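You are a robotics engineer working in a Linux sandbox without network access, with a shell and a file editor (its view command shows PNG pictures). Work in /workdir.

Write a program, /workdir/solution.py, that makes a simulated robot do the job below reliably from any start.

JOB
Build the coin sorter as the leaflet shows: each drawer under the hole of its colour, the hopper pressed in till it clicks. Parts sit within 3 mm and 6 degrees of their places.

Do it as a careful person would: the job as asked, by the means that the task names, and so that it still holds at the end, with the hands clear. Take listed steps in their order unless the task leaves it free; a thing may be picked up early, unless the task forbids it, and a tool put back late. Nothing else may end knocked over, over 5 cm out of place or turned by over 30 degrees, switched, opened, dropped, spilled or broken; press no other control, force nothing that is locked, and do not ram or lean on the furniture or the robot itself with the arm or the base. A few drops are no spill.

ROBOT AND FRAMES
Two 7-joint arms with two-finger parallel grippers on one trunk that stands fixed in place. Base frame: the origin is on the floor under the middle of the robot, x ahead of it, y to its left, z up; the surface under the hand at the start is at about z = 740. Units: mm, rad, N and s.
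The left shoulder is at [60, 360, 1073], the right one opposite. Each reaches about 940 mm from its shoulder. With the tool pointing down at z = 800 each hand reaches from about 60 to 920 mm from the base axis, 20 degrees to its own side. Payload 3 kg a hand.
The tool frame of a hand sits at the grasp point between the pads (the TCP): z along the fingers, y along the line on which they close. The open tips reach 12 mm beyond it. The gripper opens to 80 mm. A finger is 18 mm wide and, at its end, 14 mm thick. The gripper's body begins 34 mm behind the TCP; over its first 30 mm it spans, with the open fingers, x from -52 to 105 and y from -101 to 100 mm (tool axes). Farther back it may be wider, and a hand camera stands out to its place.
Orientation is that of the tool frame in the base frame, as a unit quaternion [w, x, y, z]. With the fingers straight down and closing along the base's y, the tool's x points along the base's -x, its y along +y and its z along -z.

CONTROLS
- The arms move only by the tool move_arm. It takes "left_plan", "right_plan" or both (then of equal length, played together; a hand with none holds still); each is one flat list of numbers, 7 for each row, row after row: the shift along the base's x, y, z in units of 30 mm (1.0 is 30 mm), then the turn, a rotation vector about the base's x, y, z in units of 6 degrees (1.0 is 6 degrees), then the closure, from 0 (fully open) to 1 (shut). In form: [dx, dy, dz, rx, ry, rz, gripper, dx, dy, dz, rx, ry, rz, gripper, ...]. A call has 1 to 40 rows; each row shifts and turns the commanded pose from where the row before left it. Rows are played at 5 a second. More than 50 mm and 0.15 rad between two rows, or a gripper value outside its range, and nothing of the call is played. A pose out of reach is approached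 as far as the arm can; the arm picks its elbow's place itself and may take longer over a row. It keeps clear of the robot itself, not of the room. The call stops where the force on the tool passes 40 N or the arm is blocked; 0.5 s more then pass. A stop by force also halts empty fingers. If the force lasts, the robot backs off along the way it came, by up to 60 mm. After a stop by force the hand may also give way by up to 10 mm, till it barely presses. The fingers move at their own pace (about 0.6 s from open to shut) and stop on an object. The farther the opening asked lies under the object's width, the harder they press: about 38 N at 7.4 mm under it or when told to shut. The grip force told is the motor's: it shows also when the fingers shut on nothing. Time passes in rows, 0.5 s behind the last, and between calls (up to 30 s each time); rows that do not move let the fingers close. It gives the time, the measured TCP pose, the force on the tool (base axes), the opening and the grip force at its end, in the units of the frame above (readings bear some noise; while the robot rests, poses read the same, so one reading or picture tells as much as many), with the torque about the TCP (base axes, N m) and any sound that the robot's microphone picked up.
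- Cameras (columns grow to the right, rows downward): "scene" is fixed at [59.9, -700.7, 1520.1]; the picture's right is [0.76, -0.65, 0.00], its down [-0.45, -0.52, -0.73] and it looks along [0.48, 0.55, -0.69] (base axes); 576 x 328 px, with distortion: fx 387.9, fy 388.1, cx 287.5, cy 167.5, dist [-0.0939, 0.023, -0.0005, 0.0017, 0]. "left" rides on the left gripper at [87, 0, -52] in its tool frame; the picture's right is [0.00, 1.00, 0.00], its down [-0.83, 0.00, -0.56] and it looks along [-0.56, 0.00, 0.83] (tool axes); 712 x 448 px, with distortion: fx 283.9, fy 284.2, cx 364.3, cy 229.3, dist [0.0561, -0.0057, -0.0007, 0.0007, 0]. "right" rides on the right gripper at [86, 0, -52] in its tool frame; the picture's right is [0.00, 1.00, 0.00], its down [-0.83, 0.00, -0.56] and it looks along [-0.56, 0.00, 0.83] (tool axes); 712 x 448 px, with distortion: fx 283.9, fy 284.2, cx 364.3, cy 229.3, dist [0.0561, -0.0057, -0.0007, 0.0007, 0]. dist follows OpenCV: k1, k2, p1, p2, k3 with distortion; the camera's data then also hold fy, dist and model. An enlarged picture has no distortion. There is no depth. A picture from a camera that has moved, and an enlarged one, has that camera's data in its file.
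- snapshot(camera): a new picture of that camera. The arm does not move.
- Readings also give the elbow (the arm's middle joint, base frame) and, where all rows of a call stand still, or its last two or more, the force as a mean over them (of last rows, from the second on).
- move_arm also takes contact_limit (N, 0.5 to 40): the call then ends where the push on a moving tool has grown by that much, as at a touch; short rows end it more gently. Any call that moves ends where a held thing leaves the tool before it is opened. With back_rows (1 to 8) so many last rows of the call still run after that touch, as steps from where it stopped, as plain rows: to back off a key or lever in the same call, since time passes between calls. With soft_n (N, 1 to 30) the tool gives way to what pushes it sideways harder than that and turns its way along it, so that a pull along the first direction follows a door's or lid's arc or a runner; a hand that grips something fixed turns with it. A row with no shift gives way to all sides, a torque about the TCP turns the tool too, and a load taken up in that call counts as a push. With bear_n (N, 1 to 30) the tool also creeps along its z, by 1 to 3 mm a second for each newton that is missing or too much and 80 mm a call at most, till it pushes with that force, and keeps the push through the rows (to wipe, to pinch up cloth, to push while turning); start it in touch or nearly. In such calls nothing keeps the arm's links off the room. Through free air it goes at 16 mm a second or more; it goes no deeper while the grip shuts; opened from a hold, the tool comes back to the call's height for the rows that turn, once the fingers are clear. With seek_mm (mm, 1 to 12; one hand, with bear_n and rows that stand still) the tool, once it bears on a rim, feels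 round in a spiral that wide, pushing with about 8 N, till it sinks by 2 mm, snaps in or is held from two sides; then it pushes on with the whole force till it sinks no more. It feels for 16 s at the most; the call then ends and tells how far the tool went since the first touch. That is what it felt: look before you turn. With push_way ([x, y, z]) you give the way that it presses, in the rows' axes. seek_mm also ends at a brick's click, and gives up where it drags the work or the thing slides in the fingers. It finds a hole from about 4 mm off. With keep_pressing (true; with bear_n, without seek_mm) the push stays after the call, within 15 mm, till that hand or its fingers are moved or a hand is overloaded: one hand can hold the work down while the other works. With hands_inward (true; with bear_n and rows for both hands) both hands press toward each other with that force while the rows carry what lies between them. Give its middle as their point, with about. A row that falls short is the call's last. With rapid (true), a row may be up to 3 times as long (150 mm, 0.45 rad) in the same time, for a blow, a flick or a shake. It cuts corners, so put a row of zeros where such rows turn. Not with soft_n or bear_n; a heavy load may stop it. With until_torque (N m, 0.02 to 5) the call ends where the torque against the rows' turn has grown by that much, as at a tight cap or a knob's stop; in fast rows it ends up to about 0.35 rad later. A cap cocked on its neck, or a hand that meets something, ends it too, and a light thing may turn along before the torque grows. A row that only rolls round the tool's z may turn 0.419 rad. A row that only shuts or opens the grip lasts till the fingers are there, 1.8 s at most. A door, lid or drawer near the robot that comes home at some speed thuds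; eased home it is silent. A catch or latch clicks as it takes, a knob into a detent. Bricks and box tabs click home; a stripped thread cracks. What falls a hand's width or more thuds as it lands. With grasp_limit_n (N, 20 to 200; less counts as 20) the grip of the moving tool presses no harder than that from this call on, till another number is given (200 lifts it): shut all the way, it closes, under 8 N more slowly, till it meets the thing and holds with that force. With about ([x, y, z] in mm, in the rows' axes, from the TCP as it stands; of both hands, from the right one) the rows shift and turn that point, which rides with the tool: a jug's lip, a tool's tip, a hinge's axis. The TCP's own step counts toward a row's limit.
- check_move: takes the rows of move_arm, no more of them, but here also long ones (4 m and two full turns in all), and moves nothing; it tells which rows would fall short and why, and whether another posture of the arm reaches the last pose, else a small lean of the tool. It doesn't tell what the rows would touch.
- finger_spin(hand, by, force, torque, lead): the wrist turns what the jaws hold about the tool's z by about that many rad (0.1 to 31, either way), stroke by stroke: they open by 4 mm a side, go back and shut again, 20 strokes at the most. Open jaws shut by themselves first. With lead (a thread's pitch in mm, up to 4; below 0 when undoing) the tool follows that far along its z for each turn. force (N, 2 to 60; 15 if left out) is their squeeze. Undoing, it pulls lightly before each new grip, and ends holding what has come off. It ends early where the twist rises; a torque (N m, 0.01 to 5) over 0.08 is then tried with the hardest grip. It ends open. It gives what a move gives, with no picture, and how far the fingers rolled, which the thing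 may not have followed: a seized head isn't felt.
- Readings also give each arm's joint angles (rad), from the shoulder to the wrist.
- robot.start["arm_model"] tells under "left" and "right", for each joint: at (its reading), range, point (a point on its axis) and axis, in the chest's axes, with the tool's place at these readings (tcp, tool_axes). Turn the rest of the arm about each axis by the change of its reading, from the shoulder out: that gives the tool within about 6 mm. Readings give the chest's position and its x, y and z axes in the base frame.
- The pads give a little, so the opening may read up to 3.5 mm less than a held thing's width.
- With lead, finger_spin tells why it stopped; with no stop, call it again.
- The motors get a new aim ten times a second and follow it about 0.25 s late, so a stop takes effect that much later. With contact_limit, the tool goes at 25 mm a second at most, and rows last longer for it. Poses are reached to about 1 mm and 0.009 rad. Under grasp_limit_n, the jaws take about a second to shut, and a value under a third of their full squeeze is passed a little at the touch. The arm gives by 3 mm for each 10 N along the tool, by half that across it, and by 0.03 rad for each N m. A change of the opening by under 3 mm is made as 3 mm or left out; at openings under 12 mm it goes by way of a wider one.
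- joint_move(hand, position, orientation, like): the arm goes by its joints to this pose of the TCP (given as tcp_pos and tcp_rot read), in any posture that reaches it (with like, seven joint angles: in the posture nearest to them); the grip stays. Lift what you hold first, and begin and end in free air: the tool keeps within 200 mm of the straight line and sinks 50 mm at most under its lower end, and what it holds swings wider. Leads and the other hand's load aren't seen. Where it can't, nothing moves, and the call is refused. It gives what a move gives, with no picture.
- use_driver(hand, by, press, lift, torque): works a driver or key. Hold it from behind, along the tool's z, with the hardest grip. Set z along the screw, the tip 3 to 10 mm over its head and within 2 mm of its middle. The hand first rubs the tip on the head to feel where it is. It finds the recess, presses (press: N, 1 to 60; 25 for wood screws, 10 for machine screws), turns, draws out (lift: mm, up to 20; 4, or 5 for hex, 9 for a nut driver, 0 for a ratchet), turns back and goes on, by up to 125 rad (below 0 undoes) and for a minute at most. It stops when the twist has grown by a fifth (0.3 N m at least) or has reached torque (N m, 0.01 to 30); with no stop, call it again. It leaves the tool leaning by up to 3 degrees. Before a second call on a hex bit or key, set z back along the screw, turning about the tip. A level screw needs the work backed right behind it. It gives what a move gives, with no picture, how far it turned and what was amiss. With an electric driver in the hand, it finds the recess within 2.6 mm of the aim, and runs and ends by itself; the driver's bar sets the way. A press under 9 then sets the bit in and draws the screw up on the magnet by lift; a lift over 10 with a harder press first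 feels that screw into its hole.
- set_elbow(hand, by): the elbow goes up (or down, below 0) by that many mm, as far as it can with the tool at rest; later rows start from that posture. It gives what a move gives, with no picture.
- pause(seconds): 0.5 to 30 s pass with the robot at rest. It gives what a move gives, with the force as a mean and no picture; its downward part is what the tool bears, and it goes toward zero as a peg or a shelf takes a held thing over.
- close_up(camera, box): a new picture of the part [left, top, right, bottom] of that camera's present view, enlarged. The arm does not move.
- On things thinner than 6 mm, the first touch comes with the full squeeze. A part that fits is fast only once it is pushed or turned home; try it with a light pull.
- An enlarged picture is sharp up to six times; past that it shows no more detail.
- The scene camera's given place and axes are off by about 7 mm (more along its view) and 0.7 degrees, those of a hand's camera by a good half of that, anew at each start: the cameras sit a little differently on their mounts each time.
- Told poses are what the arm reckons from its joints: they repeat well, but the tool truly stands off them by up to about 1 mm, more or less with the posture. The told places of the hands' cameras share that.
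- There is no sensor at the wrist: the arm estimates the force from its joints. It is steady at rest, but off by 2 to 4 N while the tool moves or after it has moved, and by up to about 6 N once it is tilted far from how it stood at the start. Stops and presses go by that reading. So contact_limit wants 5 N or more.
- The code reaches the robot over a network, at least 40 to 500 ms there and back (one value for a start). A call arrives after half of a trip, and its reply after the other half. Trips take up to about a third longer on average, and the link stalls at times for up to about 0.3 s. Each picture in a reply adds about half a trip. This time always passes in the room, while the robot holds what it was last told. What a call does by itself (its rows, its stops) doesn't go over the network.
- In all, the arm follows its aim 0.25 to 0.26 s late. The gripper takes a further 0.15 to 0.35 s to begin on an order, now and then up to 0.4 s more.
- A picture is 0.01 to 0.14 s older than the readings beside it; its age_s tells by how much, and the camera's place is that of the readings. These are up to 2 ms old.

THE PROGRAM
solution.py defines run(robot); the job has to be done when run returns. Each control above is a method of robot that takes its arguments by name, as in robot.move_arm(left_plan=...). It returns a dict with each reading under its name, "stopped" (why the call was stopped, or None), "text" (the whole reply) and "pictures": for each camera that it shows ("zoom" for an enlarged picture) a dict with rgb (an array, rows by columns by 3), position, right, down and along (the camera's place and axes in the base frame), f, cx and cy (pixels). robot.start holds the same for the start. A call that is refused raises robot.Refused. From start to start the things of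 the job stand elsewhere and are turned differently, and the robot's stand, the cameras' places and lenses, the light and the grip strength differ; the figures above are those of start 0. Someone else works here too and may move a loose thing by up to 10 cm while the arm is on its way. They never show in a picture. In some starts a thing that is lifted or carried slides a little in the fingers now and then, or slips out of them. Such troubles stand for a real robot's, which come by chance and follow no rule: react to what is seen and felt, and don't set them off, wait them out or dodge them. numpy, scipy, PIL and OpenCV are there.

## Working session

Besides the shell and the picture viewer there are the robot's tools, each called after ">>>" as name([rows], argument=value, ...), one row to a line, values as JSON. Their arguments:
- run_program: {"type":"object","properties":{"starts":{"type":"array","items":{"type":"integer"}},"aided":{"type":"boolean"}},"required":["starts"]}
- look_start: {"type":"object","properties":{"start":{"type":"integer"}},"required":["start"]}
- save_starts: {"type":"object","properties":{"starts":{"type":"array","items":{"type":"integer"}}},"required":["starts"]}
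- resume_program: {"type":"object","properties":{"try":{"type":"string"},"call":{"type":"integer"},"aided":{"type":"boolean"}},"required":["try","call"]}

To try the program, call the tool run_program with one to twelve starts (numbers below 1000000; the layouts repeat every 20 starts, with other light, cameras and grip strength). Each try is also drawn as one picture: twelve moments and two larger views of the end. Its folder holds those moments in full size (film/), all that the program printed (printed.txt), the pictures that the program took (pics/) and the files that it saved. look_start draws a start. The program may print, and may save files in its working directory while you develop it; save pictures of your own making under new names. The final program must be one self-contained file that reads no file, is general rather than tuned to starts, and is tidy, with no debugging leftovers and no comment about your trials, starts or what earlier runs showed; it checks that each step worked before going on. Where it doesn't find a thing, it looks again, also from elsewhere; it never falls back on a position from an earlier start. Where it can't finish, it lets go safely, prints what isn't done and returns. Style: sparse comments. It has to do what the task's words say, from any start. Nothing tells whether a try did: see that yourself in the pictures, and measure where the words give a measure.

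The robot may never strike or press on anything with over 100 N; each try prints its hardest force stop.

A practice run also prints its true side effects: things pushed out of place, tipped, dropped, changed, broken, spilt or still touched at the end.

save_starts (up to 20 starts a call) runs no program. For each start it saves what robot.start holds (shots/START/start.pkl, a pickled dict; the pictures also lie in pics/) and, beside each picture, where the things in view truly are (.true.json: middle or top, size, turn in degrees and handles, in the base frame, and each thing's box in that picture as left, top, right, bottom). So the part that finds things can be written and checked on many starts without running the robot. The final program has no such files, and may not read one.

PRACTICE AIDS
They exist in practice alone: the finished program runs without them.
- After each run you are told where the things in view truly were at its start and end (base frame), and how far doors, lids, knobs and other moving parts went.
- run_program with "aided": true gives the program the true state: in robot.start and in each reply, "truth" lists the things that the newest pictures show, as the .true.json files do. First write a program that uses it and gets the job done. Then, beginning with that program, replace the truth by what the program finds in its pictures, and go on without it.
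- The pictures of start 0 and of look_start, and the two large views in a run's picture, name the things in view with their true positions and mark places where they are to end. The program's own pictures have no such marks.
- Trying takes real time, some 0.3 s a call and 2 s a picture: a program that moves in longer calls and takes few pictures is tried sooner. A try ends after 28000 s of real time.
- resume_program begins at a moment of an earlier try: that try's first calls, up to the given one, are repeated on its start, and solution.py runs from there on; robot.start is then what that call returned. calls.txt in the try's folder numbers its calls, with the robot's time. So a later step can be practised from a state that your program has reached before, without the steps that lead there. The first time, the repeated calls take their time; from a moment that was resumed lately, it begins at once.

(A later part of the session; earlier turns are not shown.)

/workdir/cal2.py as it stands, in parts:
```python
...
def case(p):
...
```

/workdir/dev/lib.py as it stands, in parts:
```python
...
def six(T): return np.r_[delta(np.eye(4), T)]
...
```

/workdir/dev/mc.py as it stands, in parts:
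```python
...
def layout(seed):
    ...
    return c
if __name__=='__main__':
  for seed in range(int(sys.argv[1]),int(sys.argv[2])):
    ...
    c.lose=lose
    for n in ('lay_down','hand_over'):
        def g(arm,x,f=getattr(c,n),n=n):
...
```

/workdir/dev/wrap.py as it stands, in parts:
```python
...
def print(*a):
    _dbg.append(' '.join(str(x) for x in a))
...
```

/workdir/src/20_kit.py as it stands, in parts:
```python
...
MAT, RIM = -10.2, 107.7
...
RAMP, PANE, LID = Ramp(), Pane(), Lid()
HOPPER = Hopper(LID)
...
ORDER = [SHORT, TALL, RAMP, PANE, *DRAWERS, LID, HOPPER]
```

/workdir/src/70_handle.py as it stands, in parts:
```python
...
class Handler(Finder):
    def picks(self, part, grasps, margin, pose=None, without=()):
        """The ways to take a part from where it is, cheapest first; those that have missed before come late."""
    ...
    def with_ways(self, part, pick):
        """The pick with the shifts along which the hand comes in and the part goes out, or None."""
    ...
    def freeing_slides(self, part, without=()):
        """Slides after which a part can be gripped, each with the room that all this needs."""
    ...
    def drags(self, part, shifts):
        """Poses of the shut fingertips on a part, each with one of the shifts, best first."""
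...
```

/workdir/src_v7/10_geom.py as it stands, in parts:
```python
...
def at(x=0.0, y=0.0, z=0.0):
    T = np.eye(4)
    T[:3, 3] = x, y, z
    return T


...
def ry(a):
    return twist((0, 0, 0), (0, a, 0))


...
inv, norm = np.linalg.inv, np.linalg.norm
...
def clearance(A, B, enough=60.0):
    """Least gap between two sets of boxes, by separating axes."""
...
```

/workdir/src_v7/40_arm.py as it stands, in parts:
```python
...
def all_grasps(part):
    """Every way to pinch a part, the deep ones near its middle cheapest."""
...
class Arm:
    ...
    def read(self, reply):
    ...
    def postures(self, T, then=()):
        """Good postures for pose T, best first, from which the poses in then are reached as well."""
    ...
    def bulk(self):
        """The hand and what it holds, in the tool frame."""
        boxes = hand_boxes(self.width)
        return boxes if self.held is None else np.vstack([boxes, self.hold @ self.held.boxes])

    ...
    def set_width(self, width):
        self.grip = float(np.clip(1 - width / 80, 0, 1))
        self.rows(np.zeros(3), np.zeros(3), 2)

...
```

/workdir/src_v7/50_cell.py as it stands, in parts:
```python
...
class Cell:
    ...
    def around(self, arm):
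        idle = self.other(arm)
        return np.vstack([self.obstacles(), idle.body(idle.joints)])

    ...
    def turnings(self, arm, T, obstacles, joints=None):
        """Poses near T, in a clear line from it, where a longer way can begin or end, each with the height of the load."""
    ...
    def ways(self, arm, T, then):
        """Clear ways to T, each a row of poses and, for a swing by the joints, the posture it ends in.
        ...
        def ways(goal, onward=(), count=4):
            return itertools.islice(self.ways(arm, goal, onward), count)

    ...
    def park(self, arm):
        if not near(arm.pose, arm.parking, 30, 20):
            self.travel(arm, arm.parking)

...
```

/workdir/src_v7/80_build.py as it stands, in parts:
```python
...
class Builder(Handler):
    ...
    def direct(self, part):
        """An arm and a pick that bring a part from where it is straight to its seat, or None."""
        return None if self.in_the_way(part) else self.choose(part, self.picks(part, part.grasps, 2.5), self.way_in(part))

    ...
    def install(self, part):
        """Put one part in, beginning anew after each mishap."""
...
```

```bash
cd /workdir; cat src/40_arm.py src/60_find.py; sed -n 555,650p runs/047_start323/calls.txt | cut -c1-170
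```

```text
# ---------------------------------------------------------------- the arms

TABLE, STRETCHED_ELBOW = 740.0, 0.45
LENS = at(87, 0, -52) @ ry(-34) @ rz(90)
HAND = np.array([box((-21, 21), (-102, 102), (-60, -34)), box((-31, 31), (-104, 104), (-105, -60)),
                 box((-52, -28), (-18, 18), (-84, -48)), box((-44, 44), (-92, 92), (-200, -112)),
                 at(95, 0, -68) @ ry(-34) @ box((-13, 13), (-14, 14), (-13, 13)),
                 at(56, 0, -84) @ ry(-25) @ box((-30, 30), (-5, 5), (-5, 5))])
FINGER = np.array([box((-9, 9), (0, 14), (-8, 12)), box((-10, 10), (3, 20), (-16, -8)),
                   box((-11, 11), (8, 26), (-34, -16))])


def fingers(width):
    one = at(y=width / 2) @ FINGER
    return np.vstack([one, rz(180) @ one])


def hand_boxes(width):
    return np.vstack([fingers(width), HAND])


@cache
def all_grasps(part):
    """Every way to pinch a part, the deep ones near its middle cheapest."""
    grasps = []
    for points, axis, width in part.sites:
        opening = min(80, width + 16)
        for point, turn, flip, back in itertools.product(points, range(0, 360, 15), (0, 180), (0, 6, 10.6)):
            pose = at(*point) @ (rz(90), np.eye(4), rx(90))[axis] @ ry(turn) @ rz(flip) @ at(z=-back)
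            if clearance(pose @ hand_boxes(opening), part.boxes, 5) > 2:
                grasps.append(Grasp(pose, width, opening, back / 2 + norm(point - part.points.mean(0)) / 15))
    return grasps


def aimed(target, distance, yaw, slant):
    """Tool pose whose camera looks at target, slant degrees off the vertical, toward yaw."""
    return at(*target) @ rz(yaw) @ ry(34 - slant) @ DOWN @ ry(-34) @ at(z=-distance) @ rz(90) @ inv(LENS)


class Arm:
    def __init__(self, robot, name):
        self.robot, self.name, self.side = robot, name, 1 if name == "left" else -1
        model = robot.start["arm_model"][name]
        chest = at(*robot.start["chest position"])
        chest[:3, :3] = np.array(robot.start["chest axes"]).T
        self.zero, self.limits = np.array(model["at"]), np.array(model["range"])
        self.limits[3, 0] = max(self.limits[3, 0], STRETCHED_ELBOW)
        self.pivots = put(chest, model["point"])
        self.spins = np.array(model["axis"]) @ chest[:3, :3].T
        self.spins /= norm(self.spins, axis=1)[:, None]
        self.tool = at(*model["tcp"])
        self.tool[:3, :3] = np.array(model["tool_axes"]).T
        self.tool = chest @ self.tool
        self.parking = at(380, 470 * self.side, TABLE + 400) @ DOWN
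        self.mount, self.drift, self.gain = np.eye(4), np.eye(4), 1.0
        self.held = self.hold = self.grasp = None
        self.sounds = []
        self.read(robot.start)
        self.grip = float(np.clip(1 - self.width / 80, 0, 1))

    def read(self, reply):
        self.reply = reply
        self.pose = at(*reply[self.name + "_tcp_pos"])
        self.pose[:3, :3] = Rotation.from_quat(np.roll(reply[self.name + "_tcp_rot"], -1)).as_matrix()
        self.joints = np.array(reply[self.name + "_joint angles"])
        self.width = reply[self.name + "_grip_width"]
        self.force = np.array(reply[self.name + "_ft_force"])
        self.sounds += [reply["heard"]] if reply.get("heard") else []
        if self.held and self.width < 0.8 * self.grasp.width - 1.2:
            raise Slipped(f"the {self.held.name} slipped out of the hand")
        return reply["stopped"]

    def forward(self, q):
        """Tool poses, joint places and joint axes for rows of joint angles."""
        turns = Rotation.from_rotvec((self.spins * (q - self.zero)[..., None]).reshape(-1, 3))
        steps = np.tile(np.eye(4), (len(q), 7, 1, 1))
        steps[..., :3, :3] = turns.as_matrix().reshape(-1, 7, 3, 3)
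        steps[..., :3, 3] = self.pivots - (steps[..., :3, :3] @ self.pivots[..., None])[..., 0]
        for k in range(1, 7):
            steps[:, k] = steps[:, k - 1] @ steps[:, k]
        places = (steps[..., :3, :3] @ self.pivots[..., None])[..., 0] + steps[..., :3, 3]
        return steps[:, 6] @ self.tool, places, (steps[..., :3, :3] @ self.spins[..., None])[..., 0]

    def solve(self, T, q, rounds=50, comfort=1.0):
        """Joint angles for pose T from rows of first guesses, and the room left to their limits."""
        low, high = self.limits.T
        for k in range(rounds):
            poses, places, spins = self.forward(q)
            error = np.c_[(T[:3, 3] - poses[:, :3, 3]) / 300,
                          Rotation.from_matrix(T[:3, :3] @ poses[:, :3, :3].swapaxes(1, 2)).as_rotvec()]
            if not comfort and np.abs(error).max() < 1e-3:
                break
            Jt = np.concatenate([np.cross(spins, poses[:, None, :3, 3] - places) / 300, spins], 2)
            J = Jt.swapaxes(1, 2)
            back = Jt @ inv(J @ Jt + 2e-4 * np.eye(6))
            wish = -0.5 * ((2 * q - low - high) / (high - low)) ** 7 - q * (0, 0, 0.08, 0, 0.01, 0, 0)
            wish = wish[..., None] * comfort * (k < rounds - 6)
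            step = (back @ (error[..., None] - J @ wish) + wish)[..., 0]
            q = (q + step / np.maximum(1, np.abs(step).max(1, keepdims=True) / 0.4)).clip(low, high)
        return q, np.where(norm(error, axis=1) < 3e-3, np.minimum(q - low, high - q).min(1), -1)

    def follow(self, poses, q):
        """Joint angles along a row of poses for each first posture, and the least room on the way."""
        path, room = [], 9.0
        for T in poses:
            q, left = self.solve(T, q, 6, comfort=0)
            path.append(q)
            room = np.minimum(room, left)
        return np.array(path), room

    def strain(self, q, room):
        return 6 * (0.6 - room).clip(0) + np.abs(q[:, 2]) + 2 * (np.abs(q[:, 2]) - 1.2).clip(0)

    def postures(self, T, then=()):
        """Good postures for pose T, best first, from which the poses in then are reached as well."""
        seeds = [[0.4, 0.5, 0, 2.0, q5, 0.9, q7] for q5 in (-1.5, 0, 1.5) for q7 in (-3, -1.5, 0, 1.5)]
        q, room = self.solve(T, np.array([self.joints, *seeds]))
        if room.max() > 0.12 and len(then):
            room = np.minimum(room, self.follow(route([T, *then], 40), q)[1])
        strain = self.strain(q, room)
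        good = []
        for k in np.argsort(strain + 0.15 * np.abs(q - self.joints).max(1)):
            if room[k] > 0.12 and all(np.abs(q[k] - other).max() > 0.4 for _, other in good):
                good.append((strain[k], q[k]))
        return good

    def links(self, places):
        """Boxes round the forearm and the wrist."""
        boxes = []
        for a, b, radius in ((places[3], places[4], 60), (places[4], places[6], 52)):
            turn = Rotation.align_vectors([b - a], [(1, 0, 0)])[0].as_rotvec(degrees=True)
            boxes.append(twist(a, turn) @ box((0, norm(b - a) + 45), (-radius, radius), (-radius, radius)))
        return np.array(boxes)

    def bulk(self):
        """The hand and what it holds, in the tool frame."""
        boxes = hand_boxes(self.width)
        return boxes if self.held is None else np.vstack([boxes, self.hold @ self.held.boxes])

    def clicked(self):
        return any("snap" in sound or "click" in sound for sound in self.sounds)

    def held_pose(self):
        return self.drift @ self.pose @ self.hold

    def body(self, q):
        """Boxes of the forearm, the hand and what it holds, at these joint angles."""
        (T,), (places,), _ = self.forward(q[None])
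        return np.vstack([T @ self.bulk(), self.links(places)])

    def rows(self, move, turn, count, **options):
        row = [float(v) for v in (*move / count / 30, *turn / count / 6, self.grip)]
        for first in range(0, count, 40):
            plan = {self.name + "_plan": row * min(40, count - first)}
            if self.read(self.robot.move_arm(**plan, **options)):
                return False
        return True

    def move(self, T, speed=150.0, **options):
        """Go straight to T; False if the move was stopped."""
        move, turn = delta(self.pose, T)
        return self.rows(move, turn, int(max(norm(move), 5 * norm(turn)) * 5 / speed) + 1, **options)

    def creep(self, T, speed=12.0, limit=7.0):
        """Go to T unless something is in the way; a stop that does not repeat is taken for noise."""
        stop = None
        while not self.move(T, speed, contact_limit=limit):
            if stop is not None and near(stop, self.pose, 4, 2):
                return False
            stop, speed = self.pose, min(speed, 10.0)
        return True

    def settle(self, T, mm=0.3, degrees=0.2):
        for _ in range(4):
            if near(self.pose, T, mm, degrees) or not self.move(T, 40):
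                break

    def set_width(self, width):
        self.grip = float(np.clip(1 - width / 80, 0, 1))
        self.rows(np.zeros(3), np.zeros(3), 2)

    def jump(self, T, q):
        turn = np.roll(Rotation.from_matrix(T[:3, :3]).as_quat(), 1)
        return not self.read(self.robot.joint_move(
            hand=self.name, position=T[:3, 3].tolist(), orientation=turn.tolist(), like=q.tolist()))

    def swing(self, T, q, splits=2):
        """Go to T by the joints, in halves where the robot does not take the way in one."""
        try:
            return self.jump(T, q)
        except self.robot.Refused:
            if not splits:
                raise
        middle = (self.joints + q) / 2
        return self.swing(self.forward(middle[None])[0][0], middle, splits - 1) and self.swing(T, q, splits - 1)

    def rest(self, seconds=0.5):
        self.read(self.robot.pause(seconds=seconds))

    def frame(self, points):
        """The part of the camera's picture that holds the points."""
        wide = self.robot.start["pictures"][self.name]
        size = np.array(wide["rgb"].shape[1::-1])
        low, high = np.zeros(2), size
        if points is not None:
            p = put(inv(self.pose @ LENS @ self.mount), points)
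            p = p[:, :2] / np.maximum(p[:, 2:], 10)
            p *= 1 + wide["dist"][0] * (p ** 2).sum(1, keepdims=True).clip(0, 2)
            pixels = (p * wide["f"] + (wide["cx"], wide["cy"])).clip(0, size)
            span = size * np.clip(((np.ptp(pixels, axis=0) + 50) / size).max(), 0.2, 1)
            low = ((pixels.min(0) + pixels.max(0) - span) / 2).clip(0, size - span)
            high = low + span
        return [int(v) for v in (*low, *high)]

    def look(self, points=None, frame=None):
        self.rest()
        picture = self.robot.close_up(camera=self.name, box=frame or self.frame(points))["pictures"]["zoom"]
        # The camera's place is taken from the tool's, so that the two stay rigid with each other.
        eye = self.pose[:3, 3] - inv(LENS)[:3, 3] @ np.array([picture[axis] for axis in ("right", "down", "along")])
        return View({**picture, "position": eye}, self.mount, self.pose @ fingers(self.width), self.gain)

    def sight_fingers(self):
        """Where the camera sees the open fingers; their white also sets its colour balance."""
        self.set_width(80)
        view = self.look(corners([self.pose @ box((-12, 14), (-64, 64), (-14, 18))]))
        view.hands = NOTHING
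        guesses = spread(self.pose, at(*self.pose[:3, 3]) @ inv(at(*view.eye)) @ view.pose, x=(12, 1), y=(12, 1), z=(21, 3))
        T, score = search(FINGER_MARKS, guesses, [view], contrast=30, slack=(9, 9, 9, 0.6, 0.6, 0.6))
        if score < 0.4:
            return None
        white = view.project(put(T, [(9, y, z) for y in (51.7, -51.7) for z in range(-3, 9)]))[0]
        self.gain = self.gain * np.array((142, 140, 128)) / np.median(view.sample(view.rgb, white[None])[0], 0)
        pads = FINGER_MARKS.points.mean(0) + [(0, 49, 0), (0, -49, 0)]
        return put(inv(view.pose) @ T, pads), put(inv(view.told) @ self.pose, pads)


# ---------------------------------------------------------------- finding the parts

FROM_ABOVE = ((0, 5), (0, 18), (30, 18), (-30, 18), (0, 30))
FROM_ASIDE = ((0, 38), (40, 38), (-40, 38), (90, 34), (-90, 34), (0, 24))
ALL_ROUND = ((0, 8), (30, 38), (-30, 38), (0, 42), (80, 30), (-80, 30), (0, 24))


class Finder(Cell):

    def __init__(self, robot):
        super().__init__(robot)
        self.seated, self.lost, self.missed = [], {}, []

    def prepare(self):
        for arm in (self.right, self.left):
            self.calibrate(arm)
            for part in (TALL, SHORT, PANE):
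                self.poses[part] = self.case @ part.stored
            for y in (-230, 0) if arm is self.right else (250,):
                with suppress(Trouble):
                    self.scan(self.view_from(arm, put(self.case, (-110, y, 0)), 300, FROM_ABOVE))
        for part in LOOSE:
            if part not in self.poses:
                with suppress(Trouble):
                    self.locate(part)

    def scan(self, view):
        """Check the loose parts against a wide view, and look in it for those not known."""
        held = (self.left.held, self.right.held)
        loose = [part for part in LOOSE if part not in self.seated and part not in held]
        hiders = self.things(*loose)
        maps = paint_maps(view, hiders)
        for part in loose:
            if part in self.poses:
                T = self.poses[part]
                shown = view.under(maps["free"], part.points, T[None])[0] * in_sight(put(T, part.points), view.eye, self.things(part))
                if shown.mean() < 0.75 or paint_score(part, T[None], view, maps)[0] > 0.35:
                    continue
                self.lose(part, T)
            T, score = detect(part, view, maps, self.case, hiders)
            if score > 0.72:
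                self.poses[part] = T

    def lying(self):
        return [part for part in LOOSE if part in self.poses and part not in self.seated]

    def arms_for(self, point):
        return (self.left, self.right) if put(inv(self.case), point)[1] > 20 else (self.right, self.left)

    def free_camera(self, point):
        """The arm that looks at a point, with the other one out of the way."""
        arm = self.arms_for(point)[0]
        self.park(self.other(arm))
        arm.set_width(80)
        return arm

    def survey(self, part):
        """Check what lies round a part."""
        middle = put(self.poses[part], part.points.mean(0))
        self.scan(self.view_from(self.free_camera(middle), middle, 300, FROM_ABOVE))

    def measure(self, part):
        """Measure a part that lies upright on the mat, from two sides; False if it is not there."""
        T = self.poses[part]
        middle = put(T, part.points.mean(0))
        arm = self.free_camera(middle)
        self.scan(self.view_from(arm, middle, 250, FROM_ABOVE))
        if part not in self.poses or not near(T, self.poses[part], 25, 180):
            return False
        T = self.poses[part]
        around = corners(T @ part.boxes)
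        views = [arm.look(around), self.view_from(arm, middle, 230, FROM_ASIDE, around)]
        guesses = spread(T, T @ at(z=15), x=(3, 1.5), y=(3, 1.5), z=(12, 4), a=(12, 6), b=(12, 6))
        self.poses[part], score = search(part, guesses, views, self.obstacles(part), 2.0, slack=(10,) * 6)
        if score < 0.7:
            self.lose(part, T)
        return part in self.poses

    def evidence(self, part, view):
        """+1 where a view shows the part's colour, -1 where the part cannot be, little where it cannot tell."""
        others = {other: T @ other.boxes for other, T in self.poses.items() if other is not part}
        alike = [boxes for other, boxes in others.items() if other.colour == part.colour]
        small = [self.case @ BOARD[2:], *[boxes for other, boxes in others.items() if other is not LID and other.opaque]]
        if part is LID:
            alike = [self.case @ CASE.boxes, self.case @ BOARD[2:]]
        image = paint_maps(view, NOTHING)[part.colour]
        patches = cv2.connectedComponents(np.uint8(image >= 0))[1]
        ground = view.on_level(np.indices(view.size).T, self.case[2, 3] + MAT)
        leaflet = (put(inv(self.case), ground)[..., 0] > 115) & (patches == patches[0, 0]) & ~view.covered(self.case @ CASE.boxes)
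        unsure = np.where(image > 0, leaflet | view.covered(np.vstack([NOTHING, *alike])), view.covered(np.vstack(small)))
        return np.where(unsure, -0.1, image)

    def make_out(self, part, views, spot, seeds):
        """The pose, however it has fallen, in which a part best explains the views, and how well it does."""
        board, results = self.case @ BOARD, []
        others = np.vstack([self.things(part, PANE), board[2:]])
        places = grid(range(-160, 161, 8), range(-160, 161, 8), *np.arange(MAT, RIM + 30, 12)) + (*spot[:2], self.case[2, 3])
        places = places[(np.abs(put(inv(board[0]), places)[:, :2]) < (1.3, 1.15)).all(1)]
        maps = [self.evidence(part, view) for view in views]
        middle = at(*np.mean([part.points.min(0), part.points.max(0)], 0))
        guesses = [T @ middle @ flip @ inv(middle) for T in silhouettes(part, views, maps, places)
                   for flip in (np.eye(4), rx(180), ry(180), rz(180))]
        for slot in () if part in LOOSE else (self.case @ part.stored, self.case @ part.seat):
            guesses += upright_guesses(part, slot, views, others) if norm((slot[:3, 3] - spot)[:2]) < 130 else []
        for guess in guesses + seeds:
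            T, score = fit(part, guess, views, others, 7.0, contrast=min(part.contrast, 7.0))
            edges = sum(len(view.visible_edges(part, T, others)[0]) for view in views)
            sunk = clearance(T @ part.boxes, np.vstack([self.case @ CASE.boxes[1:], board[:2]])) < -4
            floats = clearance(T @ part.boxes, self.obstacles(part)) > 12
            on_board = (np.abs(put(inv(board[0]) @ T, middle[:3, 3])[:2]) < (1.3, 1.15)).all()
            if on_board and not sunk and not floats and edges > 0.4 * len(part.points):
                results.append((edges * (score - 0.5), T, score))
        return max(results, key=lambda result: result[0], default=(0, None, 0.0))[1:]

    def trace(self, part, spot, patience):
        """Look from three sides, in a few rounds, for a part that lies any way up near a spot; True if it was found."""
        last, best = self.poses.get(part, self.lost.get(part)), (0.0, None)
        seeds = [] if last is None else [last, self.fallen(part, last)]
        for k, turn in enumerate((0, 12, -12)):
            if k >= patience and best[0] < 0.55:
                break
            arm, views, others = self.free_camera(spot), [], self.things(part, PANE)
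            ways = [(yaw + turn, slant) for yaw, slant in ALL_ROUND]
            ways.sort(key=lambda way: in_sight(spot + CUBE * (30, 30, 9), (aimed(spot, 260, *way) @ LENS)[:3, 3], others).mean() < 0.5)
            for way in ways:
                with suppress(Trouble):
                    views += [self.view_from(arm, spot, 260, [way], spot + (65 if best[0] > 0.55 else 95) * CUBE)] if len(views) < 3 else []
            T, score = self.make_out(part, views, spot, seeds) if len(views) > 1 else (None, 0.0)
            if score > max(0.5, best[0] - 0.1):
                best, aim, spot = (score, T), spot, put(T, part.points.mean(0))
                seeds.append(T)
                if score > 0.7 and norm(spot - aim) < 70:
                    break
        if best[0] > 0.7:
            heights = corners(inv(self.case) @ best[1] @ part.boxes)[:, 2]
            level = min((MAT - 7, MAT, 0), key=lambda level: abs(heights.mean() - 2 - level))
            flat = np.ptp(heights) < 9 and abs(heights.mean() - 2 - level) < 4
            self.poses[part] = self.laid_flat(part, best[1], level) if flat else best[1]
        return best[0] > 0.7

    def fallen(self, part, T):
        """Where a part comes to rest that falls straight down from pose T."""
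        obstacles = self.obstacles(part)
        poses = (at(z=-drop) @ T for drop in range(0, 500, 3))
        return next((pose for pose in poses if clearance(pose @ part.boxes, obstacles, 5) < 1), T)

    def laid_flat(self, part, T, level):
        """Pose T of a sheet, let down flat on a level."""
        turn = Rotation.align_vectors([(0, 0, np.copysign(1, T[2, 1]))], [T[:3, 1]])[0].as_rotvec(degrees=True)
        T = nudged(T, np.zeros(3), turn, put(T, part.points.mean(0)))
        return at(z=self.case[2, 3] + level + 0.4 - corners(T @ part.boxes)[:, 2].min()) @ T

    def hunt(self, part):
        """Look over the whole board, from several sides, until the part shows; True if it is measured as well."""
        spots = sorted(put(self.case, grid((-110, 20), (0, -250, 250), 0)),
                       key=lambda spot: norm(spot - self.lost.get(part, self.case)[:3, 3]))
        for directions, spot in itertools.product((FROM_ABOVE, FROM_ASIDE), spots) if part in LOOSE else ():
            with suppress(Trouble):
                self.scan(self.view_from(self.free_camera(spot), spot, 320, directions))
            if part in self.poses:
                return False
        if any(self.trace(part, spot, 1) for spot in spots):
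            return True
        raise Trouble(f"the {part.name} is not in sight")

    def lose(self, part, T):
        """The part is no longer where it was; it is first looked for below pose T."""
        self.poses.pop(part, None)
        self.lost[part] = T

    def locate(self, part):
        for _ in range(5):
            T = self.poses.get(part)
            if part in LOOSE and T is not None and T[2, 2] > 0.85 and T[2, 3] < self.case[2, 3] + 15:
                if self.measure(part):
                    return
                continue
            if T is not None or part in self.lost:
                spot = put(self.lost[part] if T is None else T, part.points.mean(0))
                if T is None:
                    spot[2] = min(spot[2], self.case[2, 3] + (RIM if LID in self.seated else 25))
                if self.trace(part, spot, 2) or self.is_stored(part):
                    return
            self.poses.pop(part, None)
            if self.hunt(part):
                return
        raise Trouble(f"the {part.name} could not be measured")

    def find_lost(self, wanted):
        """Find the other parts that have gone astray, so that the hands keep clear of them."""
        for part in [part for part in self.lost if part is not wanted and part not in self.poses]:
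            with suppress(Trouble):
                self.locate(part)
            del self.lost[part]

    def is_stored(self, part):
        return part.stored is not None and part in self.poses and near(self.poses[part], self.case @ part.stored, 8, 4)

    def recheck(self, arm, part, reach):
        """Look at a part once more from the hand that is about to take it."""
        T, other = self.poses[part], self.other(arm)
        shape, turn = (part.stand, 0.5) if self.is_stored(part) else (part, 0.01 if part.round else 2)
        view = arm.look(put(T, shape.points))
        view.hands = np.vstack([view.hands, other.pose @ hand_boxes(other.width)])
        guesses = spread(T, T, x=(reach, reach / 5), y=(reach, reach / 5))
        T, score = search(shape, guesses, [view], self.things(part), 0.8, part.contrast,
                          slack=(2, 2, 0.7, 0.3, 0.3, turn), axes=T)
        if score < 0.6 or not near(T, self.poses[part], reach + 2, 4):
            return False
        self.poses[part] = T
        return True

    def find_hold(self, arm, views, doubt):
        """Measure the part in the hand, where it can only slide in the plane of the pads."""
        part, tool, others = arm.held, arm.drift @ arm.pose, self.things()
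        pads = np.array([tool @ box((-9, 9), (-arm.width / 2 - 1, arm.width / 2 + 1), (-8, 12))])

        def shown(T):
            return sum(len(view.visible_edges(part, T, others)[0]) for view in views)

        T, score = fit(part, tool @ arm.hold, views, others, min(2.0, 3 * doubt),
                       (doubt, 0.03, doubt, 0.02, doubt, 0.02), tool, part.contrast)
        expected = shown(T)
        for reach, turns, enough, lead in ((9, (0,), 0.95, 0.08), (33, range(-84, 85, 14), 0.68, 0.15)):
            bar = max(0.62, score + lead)
            for turn in turns if score < enough else ():
                guesses = spread(tool @ ry(turn) @ arm.hold, tool, x=(reach, 1.5), z=(reach, 1.5), b=(8, 2))
                slid, merit = search(part, guesses, views, others, 1.5, part.contrast,
                                     slack=(3, 0.03, 3, 0.02, 3, 0.02), axes=tool)
                merit *= min(1, shown(slid) / (0.7 * expected + 1))
                if merit > bar and clearance(slid @ part.boxes, pads) < 0 and clearance(slid @ part.boxes[:1], others) > -2:
                    T, score, bar = slid, merit, merit
        if score < 0.45:
            raise Trouble(f"the {part.name} cannot be made out in the hand")
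        arm.hold = inv(tool) @ T
        return score


555 910.1 s close_up
556 913.4 s move_arm
557 914.4 s move_arm
558 915.4 s move_arm
559 916.5 s move_arm
560 917.5 s move_arm
561 918.8 s pause
562 919.1 s close_up
563 920.6 s move_arm
564 922.2 s move_arm
565 923.6 s move_arm
566 924.7 s move_arm
567 926.1 s move_arm
568 928.3 s move_arm
569 930.0 s move_arm
570 931.3 s pause
571 933.0 s move_arm
572 935.0 s move_arm
573 938.9 s move_arm
574 940.2 s pause
575 940.6 s close_up
576 942.3 s move_arm
577 944.4 s move_arm
578 945.7 s pause
579 946.0 s close_up
580 948.3 s move_arm
581 949.6 s pause
582 949.9 s close_up
583 952.6 s move_arm
584 953.9 s pause
585 954.2 s close_up
586 961.3 s move_arm
587 963.7 s move_arm
588 965.0 s pause
589 965.4 s close_up
590 970.4 s move_arm
591 973.7 s move_arm
592 976.0 s move_arm
593 978.7 s move_arm
594 981.5 s joint_move
595 982.8 s pause
596 983.1 s close_up
597 984.5 s move_arm
598 986.9 s move_arm
599 988.2 s pause
600 988.5 s close_up
601 990.0 s pause
602 990.3 s close_up
603 992.5 s move_arm
604 993.9 s pause
605 994.2 s close_up
606 996.4 s move_arm
607 998.5 s move_arm
608 999.8 s pause
609 1000.1 s close_up
610 1005.0 s move_arm
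611 1007.5 s move_arm
612 1009.8 s move_arm
613 1011.7 s move_arm
614 1015.0 s move_arm
615 1016.3 s pause
616 1016.6 s close_up
617 1018.0 s move_arm
618 1020.3 s move_arm
619 1021.5 s pause
620 1021.9 s close_up
621 1023.4 s pause
622 1023.7 s close_up
623 1025.8 s move_arm
624 1027.1 s pause
625 1027.5 s close_up
626 1029.8 s move_arm
627 1031.8 s move_arm
628 1033.1 s pause
629 1033.4 s close_up
630 1038.7 s move_arm
631 1041.2 s move_arm
632 1043.5 s move_arm
```

```bash
cd /workdir; cat dev/lib.py | head -120; ls dev
```

```text
import glob, pickle, sys, time
exec(''.join(open(f).read() for f in sorted(glob.glob('/workdir/src/*.py'))))
np.set_printoptions(suppress=True, linewidth=170, precision=2)
N=[0,1,2,3,4,5,8,9,10,11,12,13,14,15,16,18,19]
def load(n):
    d = pickle.load(open(f'/workdir/data/s{n}.pkl', 'rb'))
    gain={}
    for s in d['shots']:
        if s['tag']=='survey' and s['arm'] not in gain:
            v=View(s['pic'], d['mount'][s['arm']])
            gain[s['arm']]=np.array((170,170,160))/np.median(v.sample(v.rgb,v.project(put(s['tool'],grid((9,),(52,-52),0).repeat(4,0)+np.tile([[0,0,-2],[0,0,0],[0,0,2],[0,0,5]],(2,1))))[0][None])[0],0)
    for s in d['shots']:
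        s['view'] = View(s['pic'], d['mount'][s['arm']], s['hands'], gain[s['arm']])
    return d
TN={'ramp':'coin ramp','lid':'sorter lid','hopper':'coin hopper','pane':'front pane',**{c+' drawer':c+' coin drawer' for c in BAYS}}
MID={'ramp':(0,0,7.5),'lid':(0,0,25),'hopper':(0,0,15),**{c+' drawer':(-8.35,0,14) for c in BAYS}}
def truth(n):
    import json
    T={}
    for f in glob.glob(f'/workdir/shots/{n}/pics/*.true.json'):
        for t in json.load(open(f))['things']: T[t['name']]=t
    return T
def drawn(view, items=(), s=1.0, flip=True, others=NOTHING):
    im = cv2.resize(view.rgb.clip(0,255).astype(np.uint8)[..., ::-1], None, fx=s, fy=s, interpolation=cv2.INTER_CUBIC)
    for k, (shape, T) in enumerate(items):
        i, _ = view.visible_edges(shape, T, others)
        for u in view.project(put(T, shape.points[i]))[0]:
            cv2.circle(im, (int(round(((u[0]+.5)*s-.5)*4)), int(round(((u[1]+.5)*s-.5)*4))), 4, [(255,0,255),(255,255,0),(0,255,255)][k%3], -1, cv2.LINE_AA, 2)
    return np.ascontiguousarray(im[::-1, ::-1]) if flip else im
def sheet(ims, cols=2, out='/workdir/m.png', labels=None):
    h = max(i.shape[0] for i in ims); w = max(i.shape[1] for i in ims)
    W = np.zeros((h*((len(ims)+cols-1)//cols), w*cols, 3), np.uint8)
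    for k, i in enumerate(ims):
        i = i.copy()
        if labels: cv2.putText(i, str(labels[k]), (4, 16), 0, 0.55, (0, 255, 255), 1, cv2.LINE_AA)
        W[(k//cols)*h:(k//cols)*h+i.shape[0], (k%cols)*w:(k%cols)*w+i.shape[1]] = i
    cv2.imwrite(out, W)
def six(T): return np.r_[delta(np.eye(4), T)]
def load_log(path):
    log = pickle.load(open(path + '/log.pkl', 'rb'))
    if int(path.split('runs/')[1][:3]) <= 30:
        for d in [*log.get('cp', {}).values(), *log.get('outs', []), *log.get('snaps', [])]:
            if 'pane' in d['poses']: d['poses']['pane'] = d['poses']['pane'] @ rz(90)
    return log
def load_run(path):
    from PIL import Image
    log = load_log(path)
    files = sorted(glob.glob(path + '/pics/*_zoom.png'), key=lambda f: int(f.split('/')[-1].split('_')[0]))[-len(log['views']):]
    V = []
    for f, d in zip(files, log['views']):
        pic = dict(rgb=np.array(Image.open(f).convert('RGB')), f=d['f'], cx=d['centre'][0], cy=d['centre'][1], position=d['told'][:3, 3], right=d['told'][:3, 0], down=d['told'][:3, 1], along=d['told'][:3, 2])
        v = View(pic, d['mount'], d['hands'], d['gain']); v.tool, v.arm, v.time = d['tool'], d['arm'], d['time']; V.append(v)
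    return log, V
SHAPES = {p.name: p for p in (TALL, SHORT, PANE, *LOOSE)}; SHAPES.update(case=CASE, marks=FINGER_MARKS)
def measure(build, par, obs, reaches=(4, 3, 2, 2), slack=(2, 2, 2, 1, 1, 1), fixed=()):
    """obs: list of [views, T, others]; build(par) must keep the point count."""
    keys = [k for k in par if k not in fixed]; par = dict(par); T0 = [o[1] for o in obs]
    x = np.r_[[par[k] for k in keys], np.zeros(6 * len(obs))]; x0 = x.copy()
    def un(x):
        p = dict(par); p.update(zip(keys, x))
        return p, [T @ twist(m[:3], m[3:]) for T, m in zip(T0, x[len(keys):].reshape(-1, 6))]
    for reach in reaches:
        p, Ts = un(x); sh = build(p); M = []
        for k, (views, _, others) in enumerate(obs):
            for v in views:
                i, nr = v.visible_edges(sh, Ts[k], others)
                if not len(i): continue
                pix = v.project(put(Ts[k], sh.points[i]))[0]; o, st = v.edge_candidates(pix, nr, reach)
                b = (np.sqrt(st) * np.exp(-0.5 * (o / (0.6 * reach)) ** 2)).argmax(1); r = np.arange(len(i)); ok = st[r, b] > 4
                M.append((k, v, i[ok], nr[ok], ((pix * nr).sum(1) + o[r, b])[ok]))
        def res(x):
            p, Ts = un(x); P = build(p).points
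            return np.concatenate([(v.project(put(Ts[k], P[i]))[0] * nr).sum(1) - pl for k, v, i, nr, pl in M] + [(x - x0)[:len(keys)] * 0.1, x[len(keys):] / np.tile(slack, len(obs))])
        r = least_squares(res, x, loss='cauchy', f_scale=0.6); x = r.x
    p, Ts = un(x); sd = np.sqrt(np.diag(np.linalg.inv(r.jac.T @ r.jac)))
    print('med', np.median(abs(r.fun)).round(2), {k: (round(float(p[k]), 2), round(float(s), 2)) for k, s in zip(keys, sd)}); print(x[len(keys):].reshape(-1, 6))
    return p, Ts
def seg(s, path, n=6):
    for a, b in itertools.pairwise(np.array(path, float)):
        t = np.linspace(0, 1, n + 2)[1:-1, None]; s.points = np.vstack([s.points, a + t * (b - a)]); s.ways = np.vstack([s.ways, [(b - a) / norm(b - a)] * n])
class G:
    def __init__(s, p): s.__dict__.update(p)
SHAPES.update({p.name + ' stand': p.stand for p in (TALL, SHORT, PANE)})
def show(log, V, ks, name, s=1.0, shape=None, plain=False):
    ims = []
    for k in ks:
        fs = [f for f in log['fits'] if f['name'] == name and k in [a for a, _ in f['views']]]
        if not fs or plain: ims.append(drawn(V[k], [], s)); continue
        f = max(fs, key=lambda f: f['score']); V[k].place(dict(f['views'])[k])
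        ims.append(drawn(V[k], [(shape or SHAPES[name], f['T'])], s, others=f['others']))
    return ims
SHAPES['landmark'] = HOPPER.landmark
def cell(run, tag):
    log = load_log(f'/workdir/runs/{run}'); cp = log['cp'][tag]
    class R:
        start = pickle.load(open('/workdir/shots/0/start.pkl', 'rb')); Refused = KeyError
    R.start['arm_model'] = cp['model']; c = Builder(R)
    c.case, c.poses, c.seated = cp['case'], {SHAPES[k]: T for k, T in cp['poses'].items()}, [SHAPES[k] for k in cp['seated']]
    return c
def redo(run, k, log=None, V=None):
    if log is None: log, V = load_run('/workdir/runs/' + run)
    o = log['outs'][k]; c = redo.c = getattr(redo, 'c', None) or cell('024_start6', 'prepared')
    c.case, c.poses, c.seated = o['case'], {SHAPES[n]: T for n, T in o['poses'].items()}, [SHAPES[n] for n in o['seated']]
    return c, SHAPES[o['name']], [V[i] for i in o['views']], o
def crop(view, point, items=(), r=90, s=2, image=None, others=NOTHING):
    im = drawn(view, items, s, flip=False, others=others) if image is None else cv2.cvtColor(cv2.resize((image * 127 + 128).astype(np.uint8), None, fx=s, fy=s), cv2.COLOR_GRAY2BGR)
    u, d = view.project(point); h = int(r * view.f / d * s)
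    return cv2.resize(cv2.getRectSubPix(im, (2 * h, 2 * h), tuple(float(x) for x in u * s)), (300, 300))[::-1, ::-1].copy()
def mock(c):
    """Kinematics only: moves just happen."""
    c.trail = []
    def note(arm):
        if arm.held:
            p = put(inv(c.case) @ arm.pose @ arm.hold, corners(arm.held.boxes)); c.trail.append('%d,%d,%d' % (*p.mean(0)[:2], p[:, 2].min()))
    def rows(arm, move, turn, count, **o):
        T = nudged(arm.pose, move, turn); q, room = arm.follow(route([arm.pose, T], 20), arm.joints[None])
        if np.min(room) < 0: c.trail.append('SHORT')
        arm.pose, arm.joints = T, q[-1][0]; note(arm); return True
    def jump(arm, T, q): arm.pose, arm.joints = T, q; c.trail.append('~'); note(arm); return True
    def set_width(arm, w): arm.width = w if w else getattr(arm, 'next', 0)
bars.py
base.py
collect.py
depth.py
det.py
ed.py
final_v6.py
final_v7.py
final_v8.py
final_v9.py
finger.py
layouts
lib.py
mc.py
mo.py
off.py
plan.py
psum.py
ro.py
t1.py
t2.py
t3.py
t4.py
t5.py
wrap.py
```

```bash
cd /workdir; sed -n 120,170p dev/lib.py; cat dev/t4.py; cat > dev/fall.py <<'EOF'
exec(open('/workdir/dev/mc.py').read().split("if __name__")[0])
def prepared(seed, part, T, case=None):
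    c=layout(seed)
    if case is not None:
        shift=at(*case,757.3)@inv(c.case); c.case=shift@c.case; c.poses={p:shift@P for p,P in c.poses.items()}
    for p in ORDER[:ORDER.index(part)]:
        c.poses[p]=c.case@p.seat; c.seated.append(p)
    c.poses[part]=c.case@T
    ev=c.ev=[]
    c.check_case=c.survey=lambda *a:None
    def lose(p,T,c=c): c.poses[p]=T; ev.append('drag '+p.name)
    c.lose=lose
    for n in ('lay_down','hand_over'):
        def g(arm,x,f=getattr(c,n),n=n):
            name=arm.held.name; r=f(arm,x)
            if r is not False: ev.append(n[:3]+' '+name)
            return r
        setattr(c,n,g)
    m=c.mount
    def mount(part):
        try: m(part)
        except Trouble as e: ev.append('TROUBLE '+part.name+': '+str(e)); raise
    c.mount=mount
    c.inspect=lambda arm,part:True
    for a in (c.left,c.right): c.park(a)
    return c
EOF
cat > /tmp/r.py <<'EOF'
exec(open('/workdir/dev/fall.py').read())
c=prepared(3,LID,at(-79,5,MAT+2)@ry(-3),(697,-49))
c.poses[HOPPER]=c.case@at(-180,-290,MAT)
print('direct',c.direct(LID), len(c.picks(LID,LID.grasps,2.5)), len(c.picks(LID,all_grasps(LID),2.0)), len(c.picks(LID,all_grasps(LID),0.2)))
for p in c.picks(LID,all_grasps(LID),0.2)[:10]: print(round(p.cost,1),six(p.grasp.pose),p.grasp.width,c.with_ways(LID,p) is not None)
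try: c.install(LID); print('ok')
except Trouble as e: print('FAIL',e)
print(c.ev)
EOF
OMP_NUM_THREADS=1 python3 /tmp/r.py
```

```text
    def set_width(arm, w): arm.width = w if w else getattr(arm, 'next', 0)
    for a in (c.left, c.right):
        a.rows, a.jump, a.set_width = rows.__get__(a), jump.__get__(a), set_width.__get__(a)
        a.rest = lambda *x: None; a.look = lambda *x, **k: G(dict(rgb=0)); a.frame = lambda p: None
    def recheck(arm, part, r): return True
    def grip(arm, part, pick):
        arm.next = pick.grasp.width - 0.7; return Handler.grip(c, arm, part, pick)
    c.recheck, c.grip, c.gauge, c.gauge_hold, c.locate, c.inspect = recheck, grip, lambda *a: None, lambda *a: None, lambda p: None, lambda *a: True
    c.press = lambda arm: True
    return c
def run(robot):
    global CELL
    rng = np.random.default_rng(int(robot.start['pictures']['scene']['rgb'].sum()))
    PATH.clear(); INJECT.clear(); INJECT.update({name: rng.uniform(*span) for name, span in globals().get('DROPS', {}).items()})
    try:
        c = CELL = restored(robot, Builder); failed = []
        for part in ORDER[len(c.seated):globals().get('UPTO', 9)]:
            if part in DRAWERS:
                c.seated += failed; part = c.next_drawer(); c.seated = [p for p in c.seated if p not in failed]
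            try:
                c.install(part); checkpoint(c, part.name)
            except Trouble as e:
                print(_t(c.left), 'FAILED', part.name, e); failed.append(part); c.poses.pop(part, None)
                if part in LOOSE: LOOSE.remove(part)
                if len(failed) > 2 or part is LID: break
        c.park(c.left); c.park(c.right); print(_t(c.left), 'DONE', [p.name for p in failed])
    except Exception:
        print(traceback.format_exc()[-900:]); _say(traceback.format_exc()[-200:])
        for a in (c.left, c.right): a.held = None; a.look()
    finally:
        LOOSE[:] = [RAMP, *DRAWERS, LID, HOPPER]
        save_log()
direct None 0 0 0
FAIL the right arm has no clear way
['TROUBLE lid: the right arm has no clear way', 'TROUBLE lid: the right arm has no clear way', 'TROUBLE lid: the right arm has no clear way']
```

```bash
cd /workdir; cat > /tmp/r.py <<'EOF'
exec(open('/workdir/dev/fall.py').read())
c=prepared(3,LID,at(-79,5,MAT+2)@ry(-3),(697,-49))
c.poses[HOPPER]=c.case@at(-180,-290,MAT)
sh=[s for s,_ in itertools.islice(c.freeing_slides(LID),3)]
print([s[:3,3] for s in sh])
D=c.drags(LID,sh); print(len(D))
arm=c.right; arm.set_width(0)
for tool,shift in D[:12]:
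    T=at(z=40)@tool
    print(six(inv(c.case)@tool),len(arm.postures(T,[tool,shift@tool])),round(clearance(T@arm.bulk(),c.around(arm)),1),len(c.turnings(arm,T,c.around(arm))), len(list(itertools.islice(c.ways(arm,T,[tool,shift@tool]),2))))
EOF
OMP_NUM_THREADS=1 python3 /tmp/r.py; python3 - <<'EOF'
import cv2,glob
for k in (605,625,550):
    f=glob.glob(f'/workdir/runs/047_start323/pics/{k}_zoom.png'); print(f)
im=cv2.imread(glob.glob('/workdir/runs/047_start323/pics/550_zoom.png')[0]); print(im.shape)
cv2.imwrite('/workdir/m.png',cv2.resize(im[::-1,::-1],None,fx=2,fy=2,interpolation=cv2.INTER_CUBIC))
EOF
```

```text
[array([-85.,   0.,   0.]), array([-73.61, -42.5 ,   0.  ]), array([-42.5 , -73.61,   0.  ])]
507
[-79.16   5.     8.8    0.   180.     0.  ] 1 -11.2 4 0
[-81.28   5.    11.65 166.3   -0.    68.88] 3 -9.1 4 0
[-80.99   6.06  11.65 151.23 -40.52  62.64] 3 -10.3 4 0
[ -80.99    3.94   11.65 -151.23  -40.52  -62.64] 1 -10.3 4 0
[-84.07   5.    10.97 158.93  -0.    84.5 ] 1 -9.6 4 0
[-83.41   7.46  10.97 142.67 -38.23  75.86] 3 -9.9 4 0
[ -83.41    2.54   10.97 -142.67  -38.23  -75.86] 0 -9.9 4 0
[-105.12    5.      7.44  -46.59  173.87    0.  ] 1 6.9 4 2
[-105.12    5.      7.44   46.59  173.87   -0.  ] 1 5.1 4 2
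[-105.12    5.      7.44    0.    180.      0.  ] 1 11.7 5 2
[-103.33    5.     10.33  173.87   -0.     46.59] 4 6.3 5 2
[-103.57    4.1    10.33  161.14  -43.18   43.18] 2 1.4 5 2
[]
[]
[]Traceback (most recent call last):
  File "<stdin>", line 4, in <module>
IndexError: list index out of range
```

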